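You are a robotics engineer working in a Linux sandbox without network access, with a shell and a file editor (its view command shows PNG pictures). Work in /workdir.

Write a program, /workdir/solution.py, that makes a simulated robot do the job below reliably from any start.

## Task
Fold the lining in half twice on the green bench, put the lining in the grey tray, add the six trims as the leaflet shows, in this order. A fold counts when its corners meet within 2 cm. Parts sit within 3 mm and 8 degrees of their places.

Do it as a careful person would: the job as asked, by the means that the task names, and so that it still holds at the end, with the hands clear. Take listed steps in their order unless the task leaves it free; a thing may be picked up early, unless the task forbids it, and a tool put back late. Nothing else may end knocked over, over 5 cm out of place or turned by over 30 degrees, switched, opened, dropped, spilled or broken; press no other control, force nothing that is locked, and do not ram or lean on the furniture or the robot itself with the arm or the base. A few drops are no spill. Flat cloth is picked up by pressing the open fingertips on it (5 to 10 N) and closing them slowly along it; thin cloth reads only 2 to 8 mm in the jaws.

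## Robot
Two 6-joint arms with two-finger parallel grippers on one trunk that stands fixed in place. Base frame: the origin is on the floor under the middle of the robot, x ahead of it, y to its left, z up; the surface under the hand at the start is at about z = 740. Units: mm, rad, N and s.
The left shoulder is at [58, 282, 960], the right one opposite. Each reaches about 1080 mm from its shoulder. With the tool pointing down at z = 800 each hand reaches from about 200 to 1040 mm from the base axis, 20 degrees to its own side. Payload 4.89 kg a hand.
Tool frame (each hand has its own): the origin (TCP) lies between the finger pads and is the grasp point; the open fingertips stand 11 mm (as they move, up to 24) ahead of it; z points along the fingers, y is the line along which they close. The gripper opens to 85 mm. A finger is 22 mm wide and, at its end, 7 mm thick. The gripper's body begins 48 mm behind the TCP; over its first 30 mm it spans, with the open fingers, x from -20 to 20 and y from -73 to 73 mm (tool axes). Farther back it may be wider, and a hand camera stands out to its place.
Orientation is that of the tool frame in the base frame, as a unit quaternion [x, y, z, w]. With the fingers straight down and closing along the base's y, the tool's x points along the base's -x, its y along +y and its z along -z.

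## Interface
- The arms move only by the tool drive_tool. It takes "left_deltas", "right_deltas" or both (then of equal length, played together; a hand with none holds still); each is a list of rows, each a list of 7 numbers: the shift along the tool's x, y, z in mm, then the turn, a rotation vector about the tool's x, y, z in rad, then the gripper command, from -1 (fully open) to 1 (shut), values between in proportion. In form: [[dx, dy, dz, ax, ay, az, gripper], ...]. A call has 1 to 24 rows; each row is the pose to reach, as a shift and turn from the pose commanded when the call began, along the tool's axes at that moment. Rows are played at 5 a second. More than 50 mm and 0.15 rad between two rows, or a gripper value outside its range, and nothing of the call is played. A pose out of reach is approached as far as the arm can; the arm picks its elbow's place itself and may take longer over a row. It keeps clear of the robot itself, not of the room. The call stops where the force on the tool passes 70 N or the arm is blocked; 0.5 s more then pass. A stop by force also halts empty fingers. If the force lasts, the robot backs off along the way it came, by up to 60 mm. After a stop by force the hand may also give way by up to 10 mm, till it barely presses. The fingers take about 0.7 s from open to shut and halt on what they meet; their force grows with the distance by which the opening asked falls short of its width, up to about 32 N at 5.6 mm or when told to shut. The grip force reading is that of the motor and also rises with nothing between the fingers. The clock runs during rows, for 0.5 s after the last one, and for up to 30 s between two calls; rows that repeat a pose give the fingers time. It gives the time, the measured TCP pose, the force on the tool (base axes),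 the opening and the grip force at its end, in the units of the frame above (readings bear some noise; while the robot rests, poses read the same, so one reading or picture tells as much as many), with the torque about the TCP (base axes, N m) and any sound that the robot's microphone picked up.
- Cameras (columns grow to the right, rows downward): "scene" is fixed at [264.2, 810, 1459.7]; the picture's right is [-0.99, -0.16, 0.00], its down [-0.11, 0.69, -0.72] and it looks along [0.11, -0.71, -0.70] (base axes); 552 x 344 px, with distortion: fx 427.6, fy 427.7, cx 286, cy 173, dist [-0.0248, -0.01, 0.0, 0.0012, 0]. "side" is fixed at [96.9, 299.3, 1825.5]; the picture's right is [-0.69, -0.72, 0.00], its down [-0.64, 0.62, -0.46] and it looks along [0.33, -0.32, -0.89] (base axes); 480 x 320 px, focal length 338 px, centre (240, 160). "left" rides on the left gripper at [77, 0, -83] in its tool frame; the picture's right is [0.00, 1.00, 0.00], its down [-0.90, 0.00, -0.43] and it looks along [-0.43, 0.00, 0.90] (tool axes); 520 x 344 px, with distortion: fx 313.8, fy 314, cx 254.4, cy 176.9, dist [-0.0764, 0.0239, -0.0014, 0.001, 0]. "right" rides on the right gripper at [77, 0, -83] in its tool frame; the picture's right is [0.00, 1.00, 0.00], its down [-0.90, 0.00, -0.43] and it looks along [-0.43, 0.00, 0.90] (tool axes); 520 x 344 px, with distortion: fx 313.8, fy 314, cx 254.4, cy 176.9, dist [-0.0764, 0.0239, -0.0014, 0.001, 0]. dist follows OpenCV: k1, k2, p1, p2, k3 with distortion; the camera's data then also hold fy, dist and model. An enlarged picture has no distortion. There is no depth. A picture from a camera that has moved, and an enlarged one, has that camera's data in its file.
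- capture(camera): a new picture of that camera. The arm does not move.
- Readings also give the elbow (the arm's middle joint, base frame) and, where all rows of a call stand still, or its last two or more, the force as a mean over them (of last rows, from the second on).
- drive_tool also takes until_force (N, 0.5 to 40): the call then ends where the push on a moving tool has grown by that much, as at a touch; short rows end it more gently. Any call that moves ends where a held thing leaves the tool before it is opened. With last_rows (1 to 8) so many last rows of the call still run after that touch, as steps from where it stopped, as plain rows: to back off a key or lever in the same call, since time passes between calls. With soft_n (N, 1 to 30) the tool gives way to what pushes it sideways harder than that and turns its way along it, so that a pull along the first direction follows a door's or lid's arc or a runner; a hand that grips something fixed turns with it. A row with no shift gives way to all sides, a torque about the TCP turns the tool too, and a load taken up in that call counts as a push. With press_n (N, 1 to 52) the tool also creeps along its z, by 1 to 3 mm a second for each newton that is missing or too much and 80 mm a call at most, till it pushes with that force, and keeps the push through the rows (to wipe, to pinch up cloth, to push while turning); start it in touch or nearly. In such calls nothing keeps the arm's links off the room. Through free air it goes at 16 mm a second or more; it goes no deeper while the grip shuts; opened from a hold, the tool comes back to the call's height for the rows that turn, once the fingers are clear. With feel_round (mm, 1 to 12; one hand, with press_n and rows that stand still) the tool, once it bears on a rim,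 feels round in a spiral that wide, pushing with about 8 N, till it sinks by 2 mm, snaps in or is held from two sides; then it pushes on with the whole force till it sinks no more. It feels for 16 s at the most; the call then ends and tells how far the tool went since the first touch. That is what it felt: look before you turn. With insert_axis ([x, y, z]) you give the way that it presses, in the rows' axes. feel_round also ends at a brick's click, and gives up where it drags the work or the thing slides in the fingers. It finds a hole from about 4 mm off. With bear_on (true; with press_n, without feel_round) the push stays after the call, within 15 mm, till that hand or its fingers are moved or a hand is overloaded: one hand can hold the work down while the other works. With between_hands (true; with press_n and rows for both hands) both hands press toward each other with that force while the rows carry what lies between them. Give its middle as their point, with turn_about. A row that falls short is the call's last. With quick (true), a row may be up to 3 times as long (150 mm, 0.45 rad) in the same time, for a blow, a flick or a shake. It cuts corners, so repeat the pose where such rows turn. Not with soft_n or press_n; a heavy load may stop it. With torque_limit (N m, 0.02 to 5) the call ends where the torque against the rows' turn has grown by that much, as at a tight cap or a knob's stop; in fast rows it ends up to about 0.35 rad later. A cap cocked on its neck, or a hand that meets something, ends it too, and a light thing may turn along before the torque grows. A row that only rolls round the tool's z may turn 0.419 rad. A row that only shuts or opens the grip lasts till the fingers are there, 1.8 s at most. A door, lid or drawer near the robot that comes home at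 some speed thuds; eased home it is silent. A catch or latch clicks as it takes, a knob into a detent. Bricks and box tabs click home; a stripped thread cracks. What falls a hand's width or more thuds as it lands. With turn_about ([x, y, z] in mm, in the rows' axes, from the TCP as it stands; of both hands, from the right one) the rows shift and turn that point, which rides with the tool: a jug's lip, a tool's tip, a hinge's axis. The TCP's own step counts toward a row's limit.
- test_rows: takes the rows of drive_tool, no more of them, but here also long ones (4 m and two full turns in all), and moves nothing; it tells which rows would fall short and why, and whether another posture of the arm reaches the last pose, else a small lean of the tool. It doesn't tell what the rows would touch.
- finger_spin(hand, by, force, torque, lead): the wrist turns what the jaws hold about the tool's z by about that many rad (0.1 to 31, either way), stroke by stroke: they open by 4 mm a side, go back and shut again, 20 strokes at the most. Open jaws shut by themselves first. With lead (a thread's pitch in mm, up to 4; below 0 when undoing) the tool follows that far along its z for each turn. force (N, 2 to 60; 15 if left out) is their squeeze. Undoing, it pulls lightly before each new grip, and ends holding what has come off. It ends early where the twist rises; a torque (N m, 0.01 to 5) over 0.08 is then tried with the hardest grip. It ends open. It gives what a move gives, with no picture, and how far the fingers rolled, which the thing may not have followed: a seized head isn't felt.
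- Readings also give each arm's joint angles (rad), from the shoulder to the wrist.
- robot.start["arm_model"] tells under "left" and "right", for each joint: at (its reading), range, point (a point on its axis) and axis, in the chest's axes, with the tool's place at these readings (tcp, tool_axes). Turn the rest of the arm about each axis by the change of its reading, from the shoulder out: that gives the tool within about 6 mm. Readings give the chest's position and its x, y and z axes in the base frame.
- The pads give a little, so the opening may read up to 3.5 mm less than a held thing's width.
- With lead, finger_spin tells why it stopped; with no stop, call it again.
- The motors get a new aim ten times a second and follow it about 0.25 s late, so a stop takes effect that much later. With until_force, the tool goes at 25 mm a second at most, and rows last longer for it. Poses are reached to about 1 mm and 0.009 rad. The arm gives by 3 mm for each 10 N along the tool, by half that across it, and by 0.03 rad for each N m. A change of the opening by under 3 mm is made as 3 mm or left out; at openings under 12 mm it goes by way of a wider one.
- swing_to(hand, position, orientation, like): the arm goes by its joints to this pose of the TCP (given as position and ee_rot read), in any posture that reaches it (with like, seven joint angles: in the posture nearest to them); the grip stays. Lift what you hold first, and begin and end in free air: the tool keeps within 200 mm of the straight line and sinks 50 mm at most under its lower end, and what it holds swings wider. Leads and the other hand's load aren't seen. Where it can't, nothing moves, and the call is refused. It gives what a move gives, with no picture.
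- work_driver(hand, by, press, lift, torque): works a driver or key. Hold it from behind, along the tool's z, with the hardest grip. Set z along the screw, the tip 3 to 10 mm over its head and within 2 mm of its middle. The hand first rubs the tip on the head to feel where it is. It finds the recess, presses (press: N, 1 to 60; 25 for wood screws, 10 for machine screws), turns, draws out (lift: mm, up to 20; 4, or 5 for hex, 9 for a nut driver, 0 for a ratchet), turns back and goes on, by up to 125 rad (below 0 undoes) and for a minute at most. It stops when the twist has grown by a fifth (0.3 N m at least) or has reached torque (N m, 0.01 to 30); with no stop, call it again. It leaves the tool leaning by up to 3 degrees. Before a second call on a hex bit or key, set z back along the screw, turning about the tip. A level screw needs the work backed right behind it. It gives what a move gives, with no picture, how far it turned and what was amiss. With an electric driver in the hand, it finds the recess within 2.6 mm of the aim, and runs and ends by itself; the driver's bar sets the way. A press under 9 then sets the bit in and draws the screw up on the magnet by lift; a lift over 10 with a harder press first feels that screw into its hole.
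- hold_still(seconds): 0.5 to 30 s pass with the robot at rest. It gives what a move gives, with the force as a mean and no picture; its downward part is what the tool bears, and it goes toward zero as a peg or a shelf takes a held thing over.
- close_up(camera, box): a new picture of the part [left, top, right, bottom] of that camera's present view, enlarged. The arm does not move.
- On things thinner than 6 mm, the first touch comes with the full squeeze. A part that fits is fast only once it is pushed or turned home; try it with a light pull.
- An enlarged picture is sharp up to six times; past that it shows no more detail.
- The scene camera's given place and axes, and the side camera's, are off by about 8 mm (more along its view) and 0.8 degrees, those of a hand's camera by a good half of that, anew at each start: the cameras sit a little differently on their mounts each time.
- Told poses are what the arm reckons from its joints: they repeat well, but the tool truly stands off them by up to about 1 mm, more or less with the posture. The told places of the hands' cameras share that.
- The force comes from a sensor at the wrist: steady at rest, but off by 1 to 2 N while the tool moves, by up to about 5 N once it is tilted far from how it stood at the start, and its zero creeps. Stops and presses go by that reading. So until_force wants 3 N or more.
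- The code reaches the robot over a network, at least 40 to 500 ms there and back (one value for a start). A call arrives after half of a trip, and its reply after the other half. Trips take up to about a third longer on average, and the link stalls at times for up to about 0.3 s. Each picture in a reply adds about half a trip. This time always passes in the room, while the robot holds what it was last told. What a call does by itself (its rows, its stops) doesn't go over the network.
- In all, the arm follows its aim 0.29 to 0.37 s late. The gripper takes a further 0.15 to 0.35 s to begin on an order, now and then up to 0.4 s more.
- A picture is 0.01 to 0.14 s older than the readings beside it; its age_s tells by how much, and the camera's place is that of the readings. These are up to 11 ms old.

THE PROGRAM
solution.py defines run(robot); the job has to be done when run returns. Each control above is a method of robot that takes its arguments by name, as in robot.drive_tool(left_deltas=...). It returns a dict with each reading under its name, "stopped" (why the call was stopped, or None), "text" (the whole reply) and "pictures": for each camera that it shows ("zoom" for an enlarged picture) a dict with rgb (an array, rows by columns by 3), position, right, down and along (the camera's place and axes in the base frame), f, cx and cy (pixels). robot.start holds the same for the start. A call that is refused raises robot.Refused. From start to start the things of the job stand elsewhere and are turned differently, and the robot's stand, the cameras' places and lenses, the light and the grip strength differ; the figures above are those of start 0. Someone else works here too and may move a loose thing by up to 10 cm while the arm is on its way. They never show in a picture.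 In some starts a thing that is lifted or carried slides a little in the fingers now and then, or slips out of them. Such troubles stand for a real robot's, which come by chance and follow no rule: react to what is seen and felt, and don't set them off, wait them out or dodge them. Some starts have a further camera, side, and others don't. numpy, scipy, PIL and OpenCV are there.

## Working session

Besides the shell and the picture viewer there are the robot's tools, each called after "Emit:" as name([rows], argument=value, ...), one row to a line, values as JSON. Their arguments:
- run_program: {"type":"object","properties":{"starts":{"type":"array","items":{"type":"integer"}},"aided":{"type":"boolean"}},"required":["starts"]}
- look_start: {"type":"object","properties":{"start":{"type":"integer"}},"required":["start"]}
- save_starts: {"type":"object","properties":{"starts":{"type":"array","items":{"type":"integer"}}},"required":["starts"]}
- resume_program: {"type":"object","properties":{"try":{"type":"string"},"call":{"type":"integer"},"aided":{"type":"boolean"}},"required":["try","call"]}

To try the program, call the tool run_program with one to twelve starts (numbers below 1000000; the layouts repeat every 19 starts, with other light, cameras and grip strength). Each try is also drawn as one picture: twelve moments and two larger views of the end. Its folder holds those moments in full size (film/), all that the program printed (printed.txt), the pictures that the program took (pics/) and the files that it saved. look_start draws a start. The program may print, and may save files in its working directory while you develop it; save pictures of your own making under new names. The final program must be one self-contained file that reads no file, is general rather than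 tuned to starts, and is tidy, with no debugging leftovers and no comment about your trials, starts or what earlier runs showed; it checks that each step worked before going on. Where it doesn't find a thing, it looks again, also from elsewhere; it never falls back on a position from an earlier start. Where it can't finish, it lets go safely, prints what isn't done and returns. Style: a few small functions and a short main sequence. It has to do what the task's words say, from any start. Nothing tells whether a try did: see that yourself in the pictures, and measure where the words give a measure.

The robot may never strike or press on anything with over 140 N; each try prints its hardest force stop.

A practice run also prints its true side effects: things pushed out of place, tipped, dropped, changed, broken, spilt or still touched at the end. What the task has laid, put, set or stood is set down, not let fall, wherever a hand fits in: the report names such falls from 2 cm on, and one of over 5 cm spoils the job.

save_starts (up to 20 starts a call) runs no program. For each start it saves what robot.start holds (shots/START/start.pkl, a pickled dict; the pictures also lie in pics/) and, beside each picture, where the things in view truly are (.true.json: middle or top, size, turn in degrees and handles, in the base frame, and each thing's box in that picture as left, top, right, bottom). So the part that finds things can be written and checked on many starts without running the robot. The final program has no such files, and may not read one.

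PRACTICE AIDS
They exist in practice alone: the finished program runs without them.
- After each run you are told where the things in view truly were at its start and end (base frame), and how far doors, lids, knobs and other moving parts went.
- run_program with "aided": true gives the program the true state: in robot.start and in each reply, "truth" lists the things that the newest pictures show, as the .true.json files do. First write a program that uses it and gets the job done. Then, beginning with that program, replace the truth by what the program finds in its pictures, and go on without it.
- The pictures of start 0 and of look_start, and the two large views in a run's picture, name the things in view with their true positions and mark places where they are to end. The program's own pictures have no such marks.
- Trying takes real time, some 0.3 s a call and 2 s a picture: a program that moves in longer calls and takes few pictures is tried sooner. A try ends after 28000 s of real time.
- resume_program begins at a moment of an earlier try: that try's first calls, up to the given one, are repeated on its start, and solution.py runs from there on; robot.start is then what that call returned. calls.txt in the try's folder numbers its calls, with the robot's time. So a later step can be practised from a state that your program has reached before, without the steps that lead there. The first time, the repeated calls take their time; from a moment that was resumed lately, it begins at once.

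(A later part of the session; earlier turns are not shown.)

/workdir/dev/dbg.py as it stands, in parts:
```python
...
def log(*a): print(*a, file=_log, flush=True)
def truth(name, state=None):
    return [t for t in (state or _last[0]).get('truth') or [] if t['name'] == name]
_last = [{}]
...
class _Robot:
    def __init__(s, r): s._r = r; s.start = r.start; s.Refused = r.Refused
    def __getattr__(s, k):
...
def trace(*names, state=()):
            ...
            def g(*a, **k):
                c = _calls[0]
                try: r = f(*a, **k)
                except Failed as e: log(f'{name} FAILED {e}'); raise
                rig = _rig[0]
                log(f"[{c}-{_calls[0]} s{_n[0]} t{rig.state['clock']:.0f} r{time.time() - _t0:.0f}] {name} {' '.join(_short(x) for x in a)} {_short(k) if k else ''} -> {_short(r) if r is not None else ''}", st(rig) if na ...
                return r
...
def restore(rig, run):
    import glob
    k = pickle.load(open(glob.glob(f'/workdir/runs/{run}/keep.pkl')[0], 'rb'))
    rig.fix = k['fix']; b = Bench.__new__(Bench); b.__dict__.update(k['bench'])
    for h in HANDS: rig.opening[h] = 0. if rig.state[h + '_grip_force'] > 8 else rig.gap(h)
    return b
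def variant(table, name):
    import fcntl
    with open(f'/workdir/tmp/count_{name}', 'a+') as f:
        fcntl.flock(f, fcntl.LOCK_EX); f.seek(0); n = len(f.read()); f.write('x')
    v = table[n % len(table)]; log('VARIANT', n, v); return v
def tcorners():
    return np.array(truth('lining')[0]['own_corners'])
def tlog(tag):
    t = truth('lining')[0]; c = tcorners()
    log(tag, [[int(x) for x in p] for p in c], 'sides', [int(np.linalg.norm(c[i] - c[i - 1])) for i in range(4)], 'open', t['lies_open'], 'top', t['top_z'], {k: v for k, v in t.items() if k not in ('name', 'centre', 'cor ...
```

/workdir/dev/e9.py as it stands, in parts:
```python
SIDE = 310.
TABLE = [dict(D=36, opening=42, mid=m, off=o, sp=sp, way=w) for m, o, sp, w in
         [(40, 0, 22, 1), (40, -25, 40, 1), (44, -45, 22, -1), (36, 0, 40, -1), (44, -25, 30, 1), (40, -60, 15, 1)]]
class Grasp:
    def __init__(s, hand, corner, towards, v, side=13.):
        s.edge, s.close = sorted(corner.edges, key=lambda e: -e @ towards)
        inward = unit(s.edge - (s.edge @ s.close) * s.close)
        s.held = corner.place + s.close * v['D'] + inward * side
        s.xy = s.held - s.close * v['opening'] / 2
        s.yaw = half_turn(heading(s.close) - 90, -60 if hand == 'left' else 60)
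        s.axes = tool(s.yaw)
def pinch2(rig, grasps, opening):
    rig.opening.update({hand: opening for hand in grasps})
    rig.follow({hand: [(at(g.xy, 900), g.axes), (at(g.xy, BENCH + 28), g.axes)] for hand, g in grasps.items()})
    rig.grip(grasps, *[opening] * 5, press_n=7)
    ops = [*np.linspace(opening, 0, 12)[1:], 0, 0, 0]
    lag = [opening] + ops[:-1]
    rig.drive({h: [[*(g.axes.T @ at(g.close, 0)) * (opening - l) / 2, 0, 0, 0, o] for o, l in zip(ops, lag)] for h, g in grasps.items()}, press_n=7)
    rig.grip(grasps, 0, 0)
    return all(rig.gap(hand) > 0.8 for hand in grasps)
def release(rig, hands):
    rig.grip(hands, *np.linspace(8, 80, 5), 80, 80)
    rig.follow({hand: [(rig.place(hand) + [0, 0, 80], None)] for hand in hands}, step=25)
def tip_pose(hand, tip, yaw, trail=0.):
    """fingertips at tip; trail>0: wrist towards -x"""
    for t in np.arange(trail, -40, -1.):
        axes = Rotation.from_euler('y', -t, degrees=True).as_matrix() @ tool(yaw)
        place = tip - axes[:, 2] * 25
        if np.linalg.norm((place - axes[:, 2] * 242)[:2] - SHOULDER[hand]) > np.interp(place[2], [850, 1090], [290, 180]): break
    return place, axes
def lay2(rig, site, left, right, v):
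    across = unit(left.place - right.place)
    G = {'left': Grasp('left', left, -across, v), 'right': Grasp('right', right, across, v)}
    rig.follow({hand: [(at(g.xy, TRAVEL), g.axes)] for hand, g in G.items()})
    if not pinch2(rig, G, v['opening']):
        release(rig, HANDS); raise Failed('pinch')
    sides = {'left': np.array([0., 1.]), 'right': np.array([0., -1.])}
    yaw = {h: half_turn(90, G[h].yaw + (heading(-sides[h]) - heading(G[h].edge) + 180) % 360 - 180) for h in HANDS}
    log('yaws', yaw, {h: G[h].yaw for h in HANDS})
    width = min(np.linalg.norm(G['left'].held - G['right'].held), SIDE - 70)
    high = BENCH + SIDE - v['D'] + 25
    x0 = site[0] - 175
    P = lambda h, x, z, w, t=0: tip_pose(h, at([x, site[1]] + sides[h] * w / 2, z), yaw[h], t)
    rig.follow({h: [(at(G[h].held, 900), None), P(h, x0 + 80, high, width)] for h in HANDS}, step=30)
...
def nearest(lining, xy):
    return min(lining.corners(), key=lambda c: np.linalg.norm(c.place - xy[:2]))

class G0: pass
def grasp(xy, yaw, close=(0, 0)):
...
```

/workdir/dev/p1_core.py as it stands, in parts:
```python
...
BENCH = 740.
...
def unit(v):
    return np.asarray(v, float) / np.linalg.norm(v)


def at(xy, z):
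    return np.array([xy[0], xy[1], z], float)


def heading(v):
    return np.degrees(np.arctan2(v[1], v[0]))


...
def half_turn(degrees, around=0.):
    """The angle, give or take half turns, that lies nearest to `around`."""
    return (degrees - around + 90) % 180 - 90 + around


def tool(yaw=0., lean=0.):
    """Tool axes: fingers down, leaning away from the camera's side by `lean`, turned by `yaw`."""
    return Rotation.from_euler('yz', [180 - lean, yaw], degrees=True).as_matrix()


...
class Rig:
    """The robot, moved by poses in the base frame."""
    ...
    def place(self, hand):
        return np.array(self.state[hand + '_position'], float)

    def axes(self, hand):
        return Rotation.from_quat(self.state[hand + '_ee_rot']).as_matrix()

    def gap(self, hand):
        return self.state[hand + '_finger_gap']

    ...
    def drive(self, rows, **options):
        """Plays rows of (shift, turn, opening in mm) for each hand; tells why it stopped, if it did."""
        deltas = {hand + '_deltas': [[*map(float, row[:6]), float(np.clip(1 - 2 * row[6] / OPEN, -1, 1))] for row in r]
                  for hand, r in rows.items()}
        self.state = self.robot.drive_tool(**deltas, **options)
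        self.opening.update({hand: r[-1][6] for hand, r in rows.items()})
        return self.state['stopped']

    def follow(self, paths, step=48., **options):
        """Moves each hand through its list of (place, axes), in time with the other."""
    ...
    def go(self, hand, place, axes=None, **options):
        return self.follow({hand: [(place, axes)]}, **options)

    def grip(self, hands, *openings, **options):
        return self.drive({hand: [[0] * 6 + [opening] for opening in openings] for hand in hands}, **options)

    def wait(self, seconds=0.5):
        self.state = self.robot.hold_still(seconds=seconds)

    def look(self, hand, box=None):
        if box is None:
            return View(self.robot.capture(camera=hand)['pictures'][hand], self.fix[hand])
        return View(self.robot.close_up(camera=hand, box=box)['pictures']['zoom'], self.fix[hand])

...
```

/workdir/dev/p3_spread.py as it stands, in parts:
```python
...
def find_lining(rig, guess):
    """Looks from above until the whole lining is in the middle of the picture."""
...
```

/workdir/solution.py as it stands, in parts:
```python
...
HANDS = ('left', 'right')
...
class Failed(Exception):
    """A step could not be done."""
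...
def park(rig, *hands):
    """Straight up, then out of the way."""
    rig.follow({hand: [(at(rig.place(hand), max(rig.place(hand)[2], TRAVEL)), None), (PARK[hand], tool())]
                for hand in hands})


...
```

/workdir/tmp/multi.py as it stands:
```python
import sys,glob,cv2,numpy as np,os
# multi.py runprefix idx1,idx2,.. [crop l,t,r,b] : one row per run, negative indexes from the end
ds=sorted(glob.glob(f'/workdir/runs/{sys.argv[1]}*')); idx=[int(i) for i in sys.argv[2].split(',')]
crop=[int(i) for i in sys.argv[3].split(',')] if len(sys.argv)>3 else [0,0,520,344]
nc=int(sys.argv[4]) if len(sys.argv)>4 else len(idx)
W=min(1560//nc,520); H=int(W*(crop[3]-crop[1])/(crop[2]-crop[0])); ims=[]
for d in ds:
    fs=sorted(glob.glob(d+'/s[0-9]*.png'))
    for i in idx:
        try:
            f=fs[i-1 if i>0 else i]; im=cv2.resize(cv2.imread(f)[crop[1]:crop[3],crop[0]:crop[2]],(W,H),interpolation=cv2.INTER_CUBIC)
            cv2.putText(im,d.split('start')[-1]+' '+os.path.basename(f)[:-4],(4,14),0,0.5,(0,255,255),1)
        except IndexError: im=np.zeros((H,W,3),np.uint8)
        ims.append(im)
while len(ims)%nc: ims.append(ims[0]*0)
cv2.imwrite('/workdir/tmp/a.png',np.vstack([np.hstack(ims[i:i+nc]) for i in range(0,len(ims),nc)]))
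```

```bash
cd /workdir; tmp/lg 012 'LAID|FOLD|ERR|TRAY|HANG|pinch|width'; python3 tmp/multi.py 012 16,17,18,-1 110,10,390,270 8
```

```text
== 012_start0
VARIANT 2 {'D': 36, 'opening': 42, 'mid': 44, 'off': -45, 'sp': 22, 'way': -1}
[48-52 s15 t74 r61] pinch -> True l[ 370.8 -244.1 765.2] g1.9/23.4 r[ 483.3 -403.1 765.1] g1.9/17.8
width 288.8 l[ 319.1 -17.5 1063.3] g1.9/23.6 r[ 319.6 -310.3 1063.7] g1.9/17.8
LAID [[250, -323, 741], [249, -18, 741], [554, -6, 741], [555, -320, 743]] sides [305, 305, 305, 314] open 0.98 top 753.0 
[67-71 s16 t135 r159] pinch -> True l[404.1 -25.2 765.1] g1.9/32.0 r[ 404.5 -308. 765.4] g1.9/32.1
FOLD1 [[359, -324, 741], [362, -13, 742], [372, -5, 741], [362, -320, 741]] sides [5, 311, 12, 315] open 0.52 top 755.0 
ERR [-10. -8. 1.] [-3. -4. 0.] all [311, 319, 12, 5, 307, 315]
[83-87 s17 t178 r234] pinch -> True l[ 449.5 379.7 1077.9] g80.5/0.1 r[ 396.5 -165.6 765.4] g1.9/31.7
FOLD2 [[328, -226, 741], [335, -200, 741], [336, -43, 741], [369, -298, 747]] sides [83, 26, 157, 257] open 0.29 top 780.0 
ERR [ -1. -157. 0.] [-41. 72. -6.] all [26, 183, 157, 83, 103, 257]
[97-101 s18 t209 r298] pinch -> True l[ 449.5 379.7 1077.8] g80.5/0.0 r[ 401.9 -107.3 766.3] g1.9/31.9
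HANG [[372, 215, 846], [334, 316, 851], [327, 133, 752], [343, 83, 747]] sides [167, 108, 208, 52] open 0.21 top 974.0 
TRAY [[364, 206, 767], [329, 221, 790], [331, 117, 747], [354, 69, 747]] sides [138, 44, 112, 53] open 0.23 top 791.0 
ERR [ -2. 104. 43.] [ 10. 137. 20.] all [44, 97, 112, 138, 159, 53]
== 012_start19
VARIANT 5 {'D': 36, 'opening': 42, 'mid': 40, 'off': -60, 'sp': 15, 'way': 1}
[48-52 s15 t75 r63] pinch -> True l[ 371.3 -242.5 765.2] g2.1/16.3 r[ 484.9 -400.4 765. ] g2.1/36.7
width 285.3 l[ 319.5 -18.8 1063.7] g2.1/15.5 r[ 320.2 -308.1 1063. ] g2.1/37.5
LAID [[247, -324, 741], [247, -18, 741], [553, -8, 741], [552, -320, 742]] sides [305, 306, 306, 312] open 0.97 top 753.0 
[67-71 s16 t133 r155] pinch -> True l[401.8 -26.1 765.2] g2.1/36.7 r[ 400.2 -310. 765.8] g2.1/37.4
FOLD1 [[356, -326, 741], [355, -14, 742], [363, -7, 741], [358, -321, 741]] sides [5, 312, 10, 314] open 0.5 top 755.0 
ERR [-8. -7. 1.] [-2. -5. 0.] all [312, 319, 10, 5, 307, 314]
[83-87 s17 t171 r215] pinch -> True l[ 451.8 380. 1080.1] g80.4/0.0 r[ 375.1 -168.4 766. ] g2.3/37.4
FOLD2 [[298, -216, 742], [293, -193, 741], [287, -215, 741], [312, -230, 742]] sides [19, 23, 22, 29] open 0.26 top 765.0 
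ERR [ 6. 22. 0.] [-14. 14. 0.] all [23, 11, 22, 19, 41, 29]
 !call 100 drive_tool [('press_n', 7)] stopped=stopped in row 10 (right hand): the held thing left the tool; the commanded []
[97-101 s18 t202 r293] pinch -> True l[ 451.6 380. 1080.3] g80.4/0.1 r[ 392.8 -100.6 766.6] g1.7/37.0
HANG [[290, 105, 839], [328, 116, 829], [378, -24, 741], [403, -34, 746]] sides [201, 40, 172, 27] open 0.15 top 978.0 
TRAY [[260, 128, 747], [313, 118, 747], [379, -22, 741], [402, -26, 742]] sides [209, 53, 154, 23] open 0.33 top 789.0 
ERR [-66. 140. 6.] [-142. 154. 5.] all [53, 191, 154, 209, 169, 23]
== 012_start38
VARIANT 0 {'D': 36, 'opening': 42, 'mid': 40, 'off': 0, 'sp': 22, 'way': 1}
[48-52 s15 t68 r57] pinch -> True l[ 371.8 -243.2 765.4] g1.9/11.2 r[ 486.7 -399.8 765.8] g1.9/10.9
width 284.6 l[ 320. -20. 1063.5] g1.9/10.9 r[ 319.8 -308.6 1063.7] g1.9/10.8
LAID [[247, -326, 741], [248, -20, 741], [546, -12, 744], [553, -324, 743]] sides [306, 306, 298, 312] open 0.98 top 755.0 
[67-71 s16 t121 r144] pinch -> True l[403.9 -29. 765.5] g1.9/21.8 r[ 400.9 -311.4 766.1] g1.9/21.8
FOLD1 [[356, -329, 742], [356, -19, 743], [363, -12, 742], [359, -327, 741]] sides [3, 310, 9, 315] open 0.5 top 753.0 
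ERR [-7. -7. 1.] [-3. -2. 1.] all [310, 317, 9, 3, 308, 315]
[83-87 s17 t162 r216] pinch -> True l[ 452.2 379.9 1079.5] g80.3/0.0 r[ 435.3 -171. 765.9] g2.2/5.6
FOLD2 [[387, -257, 741], [408, -222, 741], [418, -233, 741], [397, -234, 741]] sides [25, 40, 14, 21] open 0.25 top 762.0 
ERR [-10. 11. 0.] [-10. -23. 0.] all [40, 39, 14, 25, 16, 21]
[97-101 s18 t192 r288] pinch -> True l[ 452.3 379.9 1079.5] g80.3/0.1 r[ 448.6 -109.6 767.7] g3.3/22.0
HANG [[309, 64, 818], [340, 89, 829], [342, 65, 812], [336, 48, 817]] sides [31, 41, 29, 18] open 0.09 top 979.0 
TRAY [[279, 76, 747], [333, 117, 750], [336, 71, 747], [316, 62, 747]] sides [39, 67, 46, 21] open 0.25 top 776.0 
ERR [-3. 46. 3.] [-37. 14. 0.] all [67, 57, 46, 39, 57, 21]
== 012_start57
VARIANT 3 {'D': 36, 'opening': 42, 'mid': 36, 'off': 0, 'sp': 40, 'way': -1}
[48-52 s15 t71 r60] pinch -> True l[ 370.6 -242.1 765.4] g2.0/16.1 r[ 482.8 -404.7 765.2] g2.0/14.2
width 289.7 l[ 319.6 -16.5 1064.3] g2.0/15.8 r[ 319.8 -310.2 1063.4] g2.0/13.9
LAID [[249, -323, 741], [248, -17, 741], [552, -8, 741], [553, -321, 741]] sides [304, 306, 304, 313] open 0.97 top 752.0 
 !call 70 drive_tool [('press_n', 7)] stopped=stopped in row 10 (right hand): the held thing left the tool; the commanded []
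[67-71 s16 t125 r146] pinch -> True l[404.5 -24.8 765.7] g2.0/29.9 r[ 404. -309.7 765.4] g2.0/28.9
FOLD1 [[359, -325, 741], [357, -14, 742], [365, -8, 741], [363, -323, 741]] sides [4, 311, 10, 315] open 0.5 top 757.0 
ERR [-8. -6. 1.] [-4. -2. 0.] all [311, 317, 10, 4, 309, 315]
[83-87 s17 t165 r210] pinch -> True l[ 449.2 379.6 1079.5] g80.0/0.2 r[ 436.8 -165.5 765.5] g1.6/29.8
FOLD2 [[379, -234, 783], [359, -204, 749], [458, -113, 741], [443, -296, 747]] sides [96, 49, 134, 183] open 0.26 top 788.0 
ERR [-99. -91. 8.] [-64. 62. 36.] all [49, 150, 134, 96, 124, 183]
[97-101 s18 t196 r282] pinch -> False l[ 449.3 379.6 1079.5] g80.0/0.0 r[ 435.5 -123.7 766.9] g0.0/23.8
== 012_start76
VARIANT 1 {'D': 36, 'opening': 42, 'mid': 40, 'off': -25, 'sp': 40, 'way': 1}
[48-52 s15 t76 r62] pinch -> True l[ 370.1 -242.1 765.1] g2.7/7.2 r[ 482.9 -400.9 765.4] g2.4/6.1
width 287.5 l[ 319.8 -18.2 1063.4] g2.4/6.3 r[ 320.1 -309.7 1063.4] g2.4/6.2
LAID [[245, -325, 741], [247, -17, 741], [551, -10, 741], [546, -320, 744]] sides [301, 308, 304, 310] open 0.96 top 756.0 
[67-71 s16 t143 r171] pinch -> True l[402.6 -25.5 765.2] g2.0/23.2 r[ 399.6 -310.1 765.3] g2.0/22.5
FOLD1 [[354, -330, 741], [356, -18, 743], [363, -13, 741], [362, -325, 741]] sides [9, 312, 8, 312] open 0.5 top 759.0 
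ERR [-7. -5. 2.] [-8. -5. 0.] all [312, 317, 8, 9, 307, 312]
[83-87 s17 t184 r243] pinch -> True l[ 448.3 380.1 1080.9] g80.4/0.2 r[ 411.7 -170.9 765.2] g2.0/23.0
FOLD2 [[325, -236, 741], [355, -227, 741], [445, -66, 746], [399, -310, 747]] sides [104, 31, 184, 248] open 0.32 top 788.0 
ERR [ -90. -161. -5.] [-74. 74. -6.] all [31, 208, 184, 104, 94, 248]
[97-101 s18 t221 r318] pinch -> True l[ 448.3 380.2 1080.9] g80.4/0.1 r[ 422.3 -124.6 766.3] g6.5/3.2
HANG [[283, 66, 824], [294, 72, 820], [386, 62, 981], [350, -1, 741]] sides [125, 13, 185, 250] open 0.12 top 981.0 
TRAY [[261, 84, 747], [297, 86, 754], [379, 243, 758], [361, -9, 742]] sides [136, 36, 177, 253] open 0.34 top 794.0 
ERR [ -82. -157. -4.] [-100. 93. 5.] all [36, 198, 177, 136, 115, 253]
== 012_start95
VARIANT 4 {'D': 36, 'opening': 42, 'mid': 44, 'off': -25, 'sp': 30, 'way': 1}
[48-52 s15 t83 r64] pinch -> True l[ 370.6 -242.8 764.8] g1.9/28.1 r[ 485.6 -402.8 765. ] g1.9/28.0
width 288.5 l[ 319.9 -18. 1064. ] g1.9/28.1 r[ 319.6 -310.5 1063.7] g1.9/27.7
LAID [[247, -320, 741], [247, -15, 741], [552, -5, 741], [550, -318, 743]] sides [303, 305, 305, 313] open 0.97 top 753.0 
[67-71 s16 t143 r161] pinch -> True l[403. -22.9 765.1] g1.9/37.0 r[ 401.9 -306.4 765.3] g1.9/36.3
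FOLD1 [[357, -322, 741], [357, -11, 742], [364, -4, 741], [361, -319, 741]] sides [5, 311, 9, 315] open 0.5 top 755.0 
ERR [-7. -7. 1.] [-4. -3. 0.] all [311, 318, 9, 5, 308, 315]
[83-87 s17 t189 r237] pinch -> True l[ 449.9 380.5 1079.6] g80.0/0.1 r[ 411.5 -163.1 765.8] g1.9/16.9
FOLD2 [[348, -237, 741], [366, -154, 741], [338, -221, 741], [358, -240, 741]] sides [10, 84, 72, 27] open 0.26 top 769.0 
ERR [28. 67. 0.] [-10. 3. 0.] all [84, 18, 72, 10, 86, 27]
[97-101 s18 t224 r321] pinch -> True l[ 449.9 380.6 1079.6] g80.0/0.0 r[ 425.5 -124.4 766.2] g2.9/37.3
HANG [[297, 56, 838], [327, 111, 841], [282, 76, 838], [303, 59, 834]] sides [7, 62, 57, 27] open 0.07 top 994.0 
TRAY [[291, 93, 747], [353, 169, 746], [274, 108, 747], [298, 92, 747]] sides [7, 98, 99, 28] open 0.26 top 776.0 
ERR [79. 61. -1.] [-7. 1. 0.] all [98, 22, 99, 7, 94, 28]
```

View /workdir/tmp/a.png

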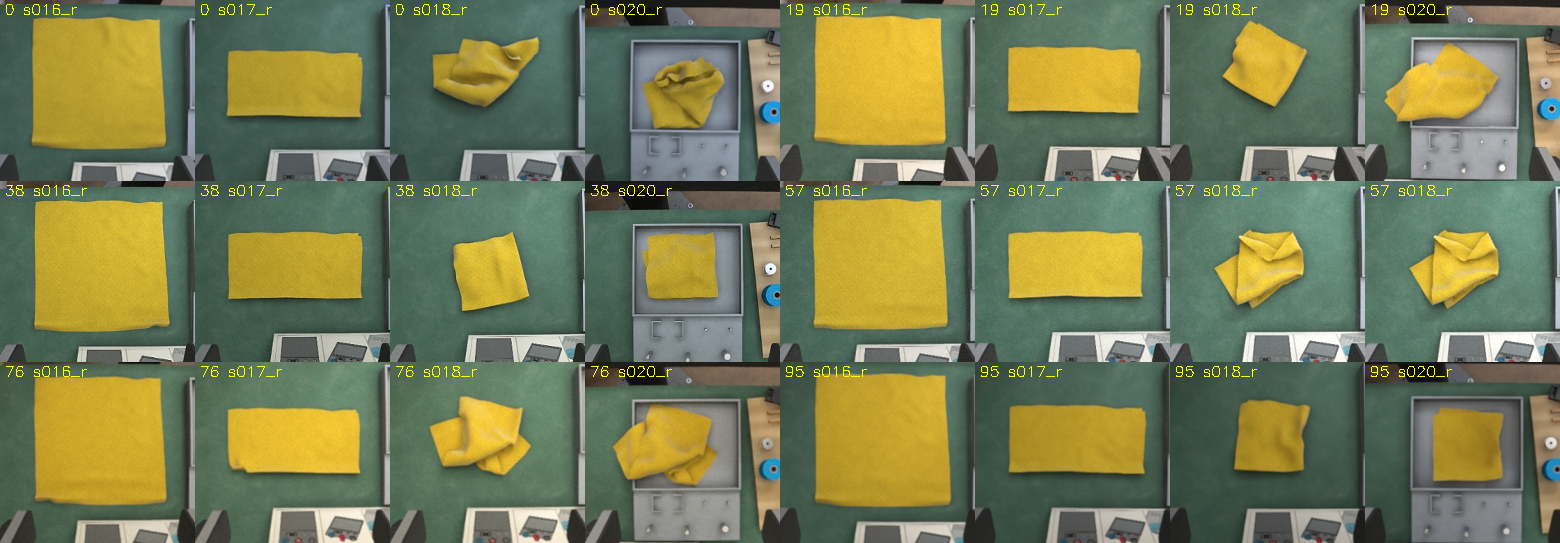

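```bash
cd /workdir
python3 - <<'E'
s=open('/workdir/dev/dbg.py').read()
s=s.replace("s._r = r; s.start = r.start;","s._r = r; s.start = _last[0] = r.start;")
open('/workdir/dev/dbg.py','w').write(s)
e=open('/workdir/dev/e9.py').read()
a=e.index('def release'); b=e.index('def tip_pose')
open('/workdir/dev/e10.py','w').write('''SIDE = 310.
TABLE = [dict(mid=m, F=f, lean=l, sp=sp) for m, f, l, sp in [(42, 7, 20, 30), (42, 12, 20, 22), (80, 8, 20, 40), (62, 8, 20, 30)]]
'''+e[a:b]+'''
class Grasp:
    def __init__(s, xy, close, lean=(0, 0), yaw0=0., shift=0.):
        s.xy, s.close, s.shift = np.array(xy, float), unit(close), shift
        lean = np.radians(lean)
        s.axes = Rotation.from_rotvec([-lean[1], lean[0], 0]).as_matrix() @ tool(half_turn(heading(close) - 90, yaw0))
        s.low = s.axes[:, 2] * 25 - s.axes[:, 0] * 10 * np.clip(s.axes[2, 0] * 10, -1, 1)
    def pose(s, xy, h): return at(xy, BENCH + h) - s.low, s.axes
def pinch2(rig, grasps, opening, F=7):
    rig.opening.update({hand: opening for hand in grasps})
    rig.follow({hand: [g.pose(g.xy, 130), g.pose(g.xy, 8)] for hand, g in grasps.items()})
    rig.grip(grasps, *[opening] * 6, press_n=F)
    ops = [*np.linspace(opening, 0, int(opening / 4) + 1)[1:], 0, 0, 0]
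    lag = [opening] + ops[:-1]
    rig.drive({h: [[*(g.axes.T @ at(g.close, 0)) * g.shift * (opening - l) / 2, 0, 0, 0, o] for o, l in zip(ops, lag)] for h, g in grasps.items()}, press_n=F)
    rig.grip(grasps, 0, 0)
    return all(rig.gap(hand) > 0.8 for hand in grasps)
def drape(rig, G, ends, way, length, drag=45, h1=12):
    high = length + 20
    S = {h: ends[h] - way * (length + drag) for h in G}
    rig.follow({h: [g.pose(g.xy, high)] for h, g in G.items()}, step=15)
    rig.follow({h: [g.pose(S[h], high)] for h, g in G.items()}, step=15)
    rig.wait(1.5); rig.look('right'); tlog('HANG')
    rig.follow({h: [g.pose(S[h] + way * 10, high - 20), g.pose(ends[h] - way * 45, 30), g.pose(ends[h], h1)] for h, g in G.items()}, step=15)
    release(rig, list(G))
def errs(tag):
    c = tcorners(); tlog(tag); log('ERR all', [int(np.linalg.norm(c[i] - c[j])) for i in range(4) for j in range(i)])
trace('find_lining', state=('pinch2', 'release'))
def run(robot):
    v = variant(TABLE, 'e10')
    rig = Rig(robot); bench = restore(rig, '012_start0')
    site = np.array([415., -164.])
    c = tcorners()[:, :2]; l, r = (c[1] + c[2]) / 2, (c[0] + c[3]) / 2
    across = unit(l - r); way = np.array([across[1], -across[0]]); m = (l + r) / 2
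    G = {'right': Grasp(m + way * 12, across, -way * v['lean']), 'left': Grasp(m + way * 143, across, way * v['lean'])}
    rig.follow({h: [g.pose(g.xy, 300)] for h, g in G.items()})
    if not pinch2(rig, G, v['mid'], v['F']): release(rig, G); return
    rig.look('right'); tlog('PINCHED')
    drape(rig, G, {h: g.xy + across * 80 for h, g in G.items()}, across, 155 - v['mid'] / 2)
    L = find_lining(rig, site + [30, 0]); errs('FOLD2')
    spine = L.outline[np.abs((L.outline - L.centre) @ way) < 15]; spine = spine[(spine - L.centre) @ across > 0].mean(0)
    opening = v['sp'] + 10
    G = {'right': Grasp(spine - across * (v['sp'] - opening / 2), -across, shift=1)}
    if not pinch2(rig, G, opening, v['F']): release(rig, G); return
    w = 1; end = np.array([360, 170 + w * (78 - v['sp'])]); S = end - [0, w * 140]
    rig.follow({'right': [(at(rig.place('right'), 990), None), (at(S, 990), tool())]}, step=20)
    rig.wait(1.5); rig.look('right'); tlog('HANG')
    rig.follow({'right': [(at(S, 940), None), (at(S + [0, w * 10], 905), None), (at(end - [0, w * 20], 805), None), (at(end, 785), None)]}, step=15)
    rig.grip(['right'], 10, 25, 40, 55, 70, 70, 70); rig.go('right', rig.place('right') + [0, 0, 100], step=20)
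    L = find_lining(rig, np.array([360., 170.])); errs('TRAY')
''')
E
rm -f tmp/count_e10; dev/mk e10; sed -n 80,85p runs/012_start0/calls.txt | cut -c1-100
```

```text
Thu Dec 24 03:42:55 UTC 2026
80 158.1 s drive_tool
81 161.2 s drive_tool
82 162.2 s hold_still
83 162.4 s capture
84 165.5 s drive_tool
85 167.2 s drive_tool
```

Emit:
resume_program(try="012_start0", call=83, aided=true)

```text
start 0: the program ran to its end; ended at 240 s after 33 calls; force stops 0; side effects: none; picture: runs/013_start0/film.png
truly, at the start (base frame, mm): lining middle [407.0, -355.0, 753.0], its own corners [[380.0, -401.0, 741.0], [317.0, -346.0, 741.0], [361.0, -203.0, 741.0], [522.0, -417.0, 741.0]], 38% lying open; green bench top [620.0, 125.0, 740.0], turned 90.0 degrees; grey tray top [360.0, 170.0, 746.0], turned -90.0 degrees; small webbing roll middle [540.0, 433.0, 761.0], turned -9.0 degrees; small thread cone middle [466.0, 446.0, 788.0], turned -84.0 degrees; zip tape roll middle [418.0, 368.0, 764.0], turned -84.0 degrees; wound bobbin middle [406.0, 421.0, 755.0], turned 35.0 degrees; wound bobbin middle [357.0, 361.0, 755.0], turned -50.0 degrees; strap buckle middle [247.0, 392.0, 755.0], turned 75.0 degrees; tray leaflet middle [690.0, -10.0, 873.0], turned -90.0 degrees; grey tray middle [420.0, 170.0, 774.0], turned -90.0 degrees; trims board middle [400.0, 401.0, 747.0], turned -84.0 degrees; roll of pouch cloth middle [854.0, -400.0, 782.0], turned -180.0 degrees
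truly, at the end (base frame, mm): lining middle [346.0, 174.0, 756.0], its own corners [[261.0, 109.0, 753.0], [268.0, 152.0, 747.0], [278.0, 123.0, 746.0], [262.0, 114.0, 754.0]], 24% lying open; green bench top [620.0, 125.0, 740.0], turned 90.0 degrees; grey tray top [360.0, 170.0, 746.0], turned -90.0 degrees; small webbing roll middle [540.0, 433.0, 761.0], turned -9.0 degrees; small thread cone middle [466.0, 446.0, 788.0], turned -84.0 degrees; zip tape roll middle [418.0, 368.0, 764.0], turned -84.0 degrees; wound bobbin middle [406.0, 421.0, 755.0], turned 35.0 degrees; wound bobbin middle [357.0, 361.0, 755.0], turned -50.0 degrees; strap buckle middle [247.0, 392.0, 755.0], turned 75.0 degrees; trims board middle [400.0, 401.0, 747.0], turned -84.0 degrees; grey tray middle [420.0, 170.0, 774.0], turned -90.0 degrees; tray leaflet middle [690.0, -10.0, 873.0], turned -90.0 degrees
```

Emit:
resume_program(try="012_start0", call=83, aided=true)

```text
start 0: the program ran to its end; ended at 246 s after 36 calls; force stops 0; side effects: none; picture: runs/014_start0/film.png
truly, at the start (base frame, mm): lining middle [407.0, -355.0, 753.0], its own corners [[380.0, -401.0, 741.0], [317.0, -346.0, 741.0], [361.0, -203.0, 741.0], [522.0, -417.0, 741.0]], 38% lying open; green bench top [620.0, 125.0, 740.0], turned 90.0 degrees; grey tray top [360.0, 170.0, 746.0], turned -90.0 degrees; small webbing roll middle [540.0, 433.0, 761.0], turned -9.0 degrees; small thread cone middle [466.0, 446.0, 788.0], turned -84.0 degrees; zip tape roll middle [418.0, 368.0, 764.0], turned -84.0 degrees; wound bobbin middle [406.0, 421.0, 755.0], turned 35.0 degrees; wound bobbin middle [357.0, 361.0, 755.0], turned -50.0 degrees; strap buckle middle [247.0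, 392.0, 755.0], turned 75.0 degrees; tray leaflet middle [690.0, -10.0, 873.0], turned -90.0 degrees; grey tray middle [420.0, 170.0, 774.0], turned -90.0 degrees; trims board middle [400.0, 401.0, 747.0], turned -84.0 degrees; roll of pouch cloth middle [854.0, -400.0, 782.0], turned -180.0 degrees
truly, at the end (base frame, mm): lining middle [381.0, 123.0, 765.0], its own corners [[303.0, 85.0, 747.0], [318.0, 91.0, 746.0], [460.0, 11.0, 741.0], [367.0, 0.0, 741.0]], 33% lying open; green bench top [620.0, 125.0, 740.0], turned 90.0 degrees; grey tray top [360.0, 170.0, 746.0], turned -90.0 degrees; small webbing roll middle [540.0, 433.0, 761.0], turned -9.0 degrees; small thread cone middle [466.0, 446.0, 788.0], turned -84.0 degrees; zip tape roll middle [418.0, 368.0, 764.0], turned -84.0 degrees; wound bobbin middle [406.0, 421.0, 755.0], turned 35.0 degrees; wound bobbin middle [357.0, 361.0, 755.0], turned -50.0 degrees; strap buckle middle [247.0, 392.0, 755.0], turned 75.0 degrees; trims board middle [400.0, 401.0, 747.0], turned -84.0 degrees; grey tray middle [420.0, 170.0, 774.0], turned -90.0 degrees; tray leaflet middle [690.0, -10.0, 873.0], turned -90.0 degrees
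```

Emit:
resume_program(try="012_start0", call=83, aided=true)

```text
start 0: the program ran to its end; ended at 238 s after 33 calls; force stops 0; side effects: none; picture: runs/015_start0/film.png
truly, at the start (base frame, mm): lining middle [407.0, -355.0, 753.0], its own corners [[380.0, -401.0, 741.0], [317.0, -346.0, 741.0], [361.0, -203.0, 741.0], [522.0, -417.0, 741.0]], 38% lying open; green bench top [620.0, 125.0, 740.0], turned 90.0 degrees; grey tray top [360.0, 170.0, 746.0], turned -90.0 degrees; small webbing roll middle [540.0, 433.0, 761.0], turned -9.0 degrees; small thread cone middle [466.0, 446.0, 788.0], turned -84.0 degrees; zip tape roll middle [418.0, 368.0, 764.0], turned -84.0 degrees; wound bobbin middle [406.0, 421.0, 755.0], turned 35.0 degrees; wound bobbin middle [357.0, 361.0, 755.0], turned -50.0 degrees; strap buckle middle [247.0, 392.0, 755.0], turned 75.0 degrees; tray leaflet middle [690.0, -10.0, 873.0], turned -90.0 degrees; grey tray middle [420.0, 170.0, 774.0], turned -90.0 degrees; trims board middle [400.0, 401.0, 747.0], turned -84.0 degrees; roll of pouch cloth middle [854.0, -400.0, 782.0], turned -180.0 degrees
truly, at the end (base frame, mm): lining middle [356.0, 156.0, 754.0], its own corners [[279.0, 89.0, 752.0], [286.0, 100.0, 747.0], [281.0, 99.0, 747.0], [283.0, 85.0, 752.0]], 24% lying open; green bench top [620.0, 125.0, 740.0], turned 90.0 degrees; grey tray top [360.0, 170.0, 746.0], turned -90.0 degrees; small webbing roll middle [540.0, 433.0, 761.0], turned -9.0 degrees; small thread cone middle [466.0, 446.0, 788.0], turned -84.0 degrees; zip tape roll middle [418.0, 368.0, 764.0], turned -84.0 degrees; wound bobbin middle [406.0, 421.0, 755.0], turned 35.0 degrees; wound bobbin middle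 [357.0, 361.0, 755.0], turned -50.0 degrees; strap buckle middle [247.0, 392.0, 755.0], turned 75.0 degrees; trims board middle [400.0, 401.0, 747.0], turned -84.0 degrees; grey tray middle [420.0, 170.0, 774.0], turned -90.0 degrees; tray leaflet middle [690.0, -10.0, 873.0], turned -90.0 degrees
```

```bash
cd /workdir; tmp/lg '01[3-5]' 'PINCHED|FOLD|ERR|TRAY|HANG|pinch|width' 220; python3 tmp/multi.py '01[3-5]' 1,2,3,-2,-1 110,10,390,330 5
```

```text
== 013_start0
VARIANT 0 {'mid': 42, 'F': 7, 'lean': 20, 'sp': 30}
[1-5 s0 t178 r214] pinch -> True l[ 501.2 -170.4 767.6] g2.4/31.6 r[ 378.2 -167.5 767.5] g2.7/31.5
PINCHED [[357, -308, 741], [358, -34, 742], [364, -28, 741], [359, -305, 741]] sides [3, 274, 8, 277] open 0.46 top 761.0 
HANG [[354, -284, 762], [349, -251, 771], [366, -255, 754], [369, -279, 751]] sides [19, 34, 24, 24] open 0.07 top 913.0 
FOLD2 [[356, -222, 742], [349, -194, 741], [359, -215, 741], [357, -217, 741]] sides [5, 28, 23, 2] open 0.26 top 769.0 
ERR all [28, 7, 23, 5, 24, 2]
[19-23 s3 t217 r281] pinch -> True l[ 451.1 379.7 1079.1] g79.9/0.0 r[438.5 -99.4 765.9] g4.1/12.7
HANG [[277, 66, 848], [308, 121, 845], [300, 96, 840], [272, 68, 847]] sides [5, 63, 26, 40] open 0.07 top 994.0 
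TRAY [[261, 109, 753], [268, 152, 747], [278, 123, 746], [262, 114, 754]] sides [5, 43, 30, 20] open 0.24 top 782.0 
ERR all [43, 23, 30, 5, 39, 20]
== 014_start0
VARIANT 1 {'mid': 42, 'F': 12, 'lean': 20, 'sp': 22}
 !call 4 drive_tool [('press_n', 12)] stopped=stopped in row 9 (left hand): the held thing left the tool; the commanded p []
[1-5 s0 t184 r38] pinch -> True l[ 501. -172.4 767.3] g2.4/31.6 r[ 381.6 -163.9 767.9] g3.2/4.0
PINCHED [[360, -305, 742], [355, -37, 744], [357, -35, 743], [362, -305, 741]] sides [2, 268, 3, 270] open 0.46 top 763.0 
HANG [[363, -263, 756], [349, -243, 773], [397, -220, 744], [399, -233, 741]] sides [49, 29, 60, 13] open 0.08 top 914.0 
FOLD2 [[357, -223, 741], [347, -189, 741], [392, -212, 741], [402, -225, 741]] sides [45, 35, 50, 16] open 0.28 top 770.0 
ERR all [35, 36, 50, 45, 65, 16]
[19-23 s3 t221 r108] pinch -> True l[ 449.3 380. 1078.4] g80.5/0.1 r[442.3 -91.8 765.4] g1.9/19.4
HANG [[299, 68, 819], [313, 88, 814], [465, 12, 741], [365, -22, 741]] sides [136, 24, 184, 105] open 0.17 top 975.0 
TRAY [[303, 85, 747], [318, 91, 746], [460, 11, 741], [367, 0, 741]] sides [106, 16, 163, 93] open 0.33 top 802.0 
ERR all [16, 173, 163, 106, 103, 93]
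== 015_start0
VARIANT 2 {'mid': 80, 'F': 8, 'lean': 20, 'sp': 40}
[1-5 s0 t177 r25] pinch -> True l[ 501.2 -171.5 767.5] g3.2/32.2 r[ 380.4 -164.9 768.5] g5.9/20.0
PINCHED [[366, -289, 742], [363, -50, 742], [370, -40, 741], [366, -285, 741]] sides [4, 239, 12, 245] open 0.39 top 767.0 
HANG [[369, -257, 756], [355, -217, 765], [356, -232, 749], [374, -257, 755]] sides [5, 43, 21, 31] open 0.08 top 899.0 
FOLD2 [[376, -211, 741], [351, -170, 741], [362, -179, 741], [379, -209, 741]] sides [3, 48, 14, 34] open 0.25 top 768.0 
ERR all [48, 34, 14, 3, 48, 34]
[19-23 s3 t217 r121] pinch -> True l[ 448.9 379.6 1079.9] g79.9/0.1 r[440.1 -91.7 765.8] g3.2/10.9
HANG [[294, 25, 849], [287, 71, 823], [281, 71, 818], [296, 50, 836]] sides [28, 53, 7, 31] open 0.07 top 984.0 
TRAY [[279, 89, 752], [286, 100, 747], [281, 99, 747], [283, 85, 752]] sides [5, 13, 5, 15] open 0.24 top 779.0 
ERR all [13, 11, 5, 5, 16, 15]
```

View /workdir/tmp/a.png

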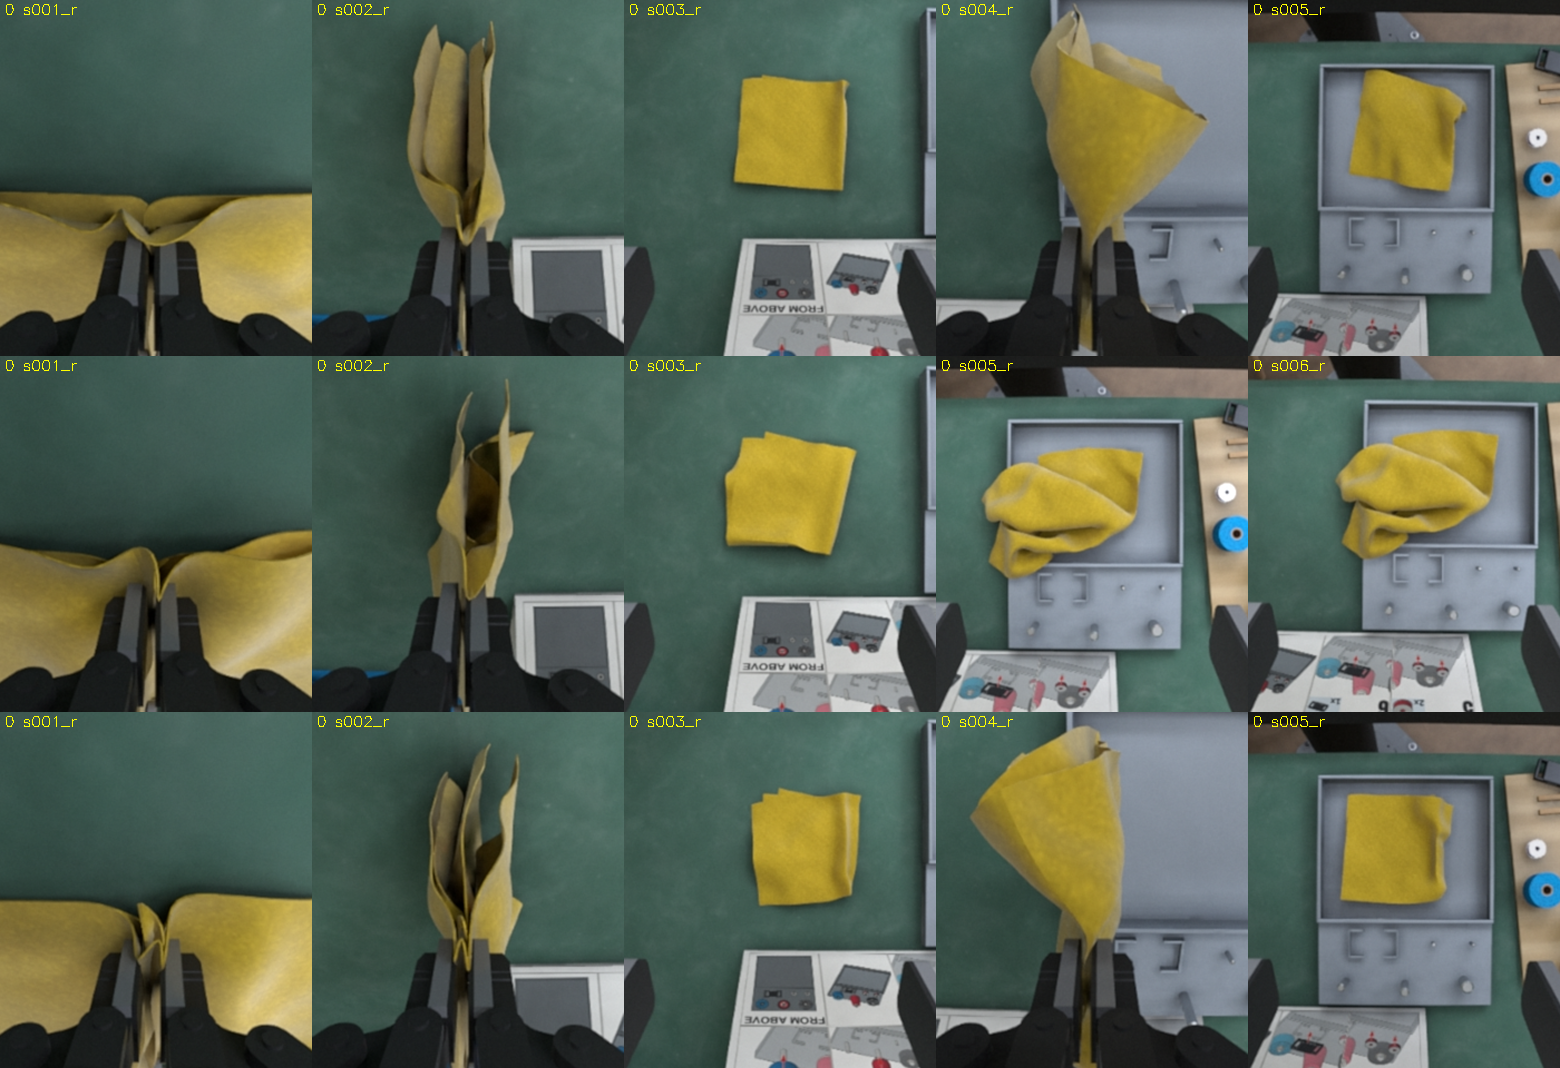

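```bash
cd /workdir; python3 - <<'E'
e9=open('/workdir/dev/e9.py').read()
lay=e9[e9.index('class Grasp'):e9.index('class G0')].replace('Grasp','Grasp0').replace('def pinch2','def pinch0').replace('pinch2(','pinch0(')
e10=open('/workdir/dev/e10.py').read()
new=e10[e10.index('class Grasp'):e10.index('def drape')]
open('/workdir/dev/x1.py','w').write('SIDE = 310.\n'+lay+new+'''
def errs(tag):
    c = tcorners(); tlog(tag); log('ERR all', [int(np.linalg.norm(c[i] - c[j])) for i in range(4) for j in range(i)])
def leaned(g, xy, h, way, trail):
    R = Rotation.from_rotvec(np.radians(trail) * np.array([-way[1], way[0], 0])).as_matrix()
    return at(xy, BENCH + h) - R @ g.low, R @ g.axes
def drape(rig, G, ends, way, length, drag=45, h1=12, trail=0., first=0.2, peek=False):
    high = length + 20
    S = {h: ends[h] - way * (length + drag) for h in G}
    rig.follow({h: [g.pose(g.xy, high)] for h, g in G.items()}, step=15)
    rig.follow({h: [g.pose(S[h], high)] for h, g in G.items()}, step=15)
    rig.wait(1.5)
    if peek: rig.look('right'); tlog('HANG')
    rig.follow({h: [leaned(g, S[h] + way * drag * first, high - 25, way, trail * .2), leaned(g, ends[h] - way * 45, 30, way, trail), leaned(g, ends[h], h1 + trail / 5, way, trail)] for h, g in G.items()}, step=15)
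    if peek: rig.look('right'); tlog('DOWN')
    release(rig, list(G))
def to_fold1(rig, site, end=95):
    v = dict(D=36, opening=42)
    L = find_lining(rig, np.array([420., -340.]))
    c = tcorners(); a, b = nearest(L, c[2]), nearest(L, c[3]); a.place, b.place = c[2][:2], c[3][:2]
    lay2(rig, site, a, b, v)
    find_lining(rig, site); tlog('LAID')
    c = tcorners()[:, :2]
    across = unit(c[1] - c[0]); G = {}
    for h, n, f, s in (('left', c[1], c[2], -1), ('right', c[0], c[3], 1)):
        d = unit(f - n); G[h] = Grasp(n + d * 154 + across * s * 13, d, yaw0=60 * s)
    rig.follow({h: [g.pose(g.xy, 300)] for h, g in G.items()})
    if not pinch2(rig, G, 42): release(rig, HANDS); raise Failed('pinch')
    way = np.array([across[1], -across[0]])
    drape(rig, G, {h: G[h].xy + way * end for h in G}, way, 135)
    L = find_lining(rig, site + [30, 0]); errs('FOLD1')
    return L
trace(state=('pinch2',))
''')
open('/workdir/dev/e11.py','w').write('''
TABLE = [dict(mid=m, edge=e, trail=t, sp=sp, first=f) for m, e, t, sp, f in
  [(42, 4, 0, 36, .5), (42, 4, 35, 25, .5), (42, 12, 0, 44, .5), (42, 12, 35, 36, .2), (62, 4, 0, 25, .2), (62, 4, 35, 44, .5), (42, -2, 0, 36, .2), (48, 4, 35, 30, .2)]]
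def run(robot):
    v = variant(TABLE, 'e11')
    rig = Rig(robot); park(rig, *HANDS)
    site = np.array([415., -164.])
    to_fold1(rig, site)
    c = tcorners()[:, :2]; l, r = (c[1] + c[2]) / 2, (c[0] + c[3]) / 2
    across = unit(l - r); way = np.array([across[1], -across[0]]); m = (l + r) / 2
    G = {'right': Grasp(m + way * (v['edge'] + 3), across, -way * 12), 'left': Grasp(m + way * 143, across, way * 18)}
    rig.follow({h: [g.pose(g.xy, 300)] for h, g in G.items()})
    if not pinch2(rig, G, v['mid'], 7): release(rig, G); return
    drape(rig, G, {h: g.xy + across * 150 - way * 30 for h, g in G.items()}, across, 155 - v['mid'] / 2, drag=130, trail=v['trail'], first=v['first'], peek=True)
    L = find_lining(rig, site + [0, 80]); errs('FOLD2')
    off = np.array(truth('lining')[0]['centre'][:2]) - L.centre
    spine = L.outline[np.abs((L.outline - L.centre) @ way) < 15]; spine = spine[(spine - L.centre) @ across > 0].mean(0)
    log('off', off, 'spine', spine)
    opening = v['sp'] + 8
    g = Grasp(spine - across * (v['sp'] - opening / 2), -across, shift=1)
    if not pinch2(rig, {'right': g}, opening, 7): release(rig, ['right']); return
    p = rig.place('right')[:2]
    rig.follow({'right': [g.pose(p + [-5, 15], 30), g.pose([365, 25], 55), g.pose([360, 120], 55), g.pose([360, 190], 40), g.pose([360, 235], 20)]}, step=12)
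    rig.look('right'); tlog('DOWN')
    rig.grip(['right'], 10, 25, 40, 55, 70, 70, 70); rig.go('right', rig.place('right') + [0, 0, 100], step=20)
    L = find_lining(rig, np.array([360., 170.])); errs('TRAY')
''')
E
cat > dev/mk <<'E'
#!/bin/bash
cd /workdir; f=""; for n in "$@"; do f="$f dev/$n.py"; rm -f tmp/count_$n; done; cat dev/p[0-9]_*.py dev/dbg.py $f > solution.py; python3 -m py_compile solution.py; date
E
dev/mk x1 e11
```

```text
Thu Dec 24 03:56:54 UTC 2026
```

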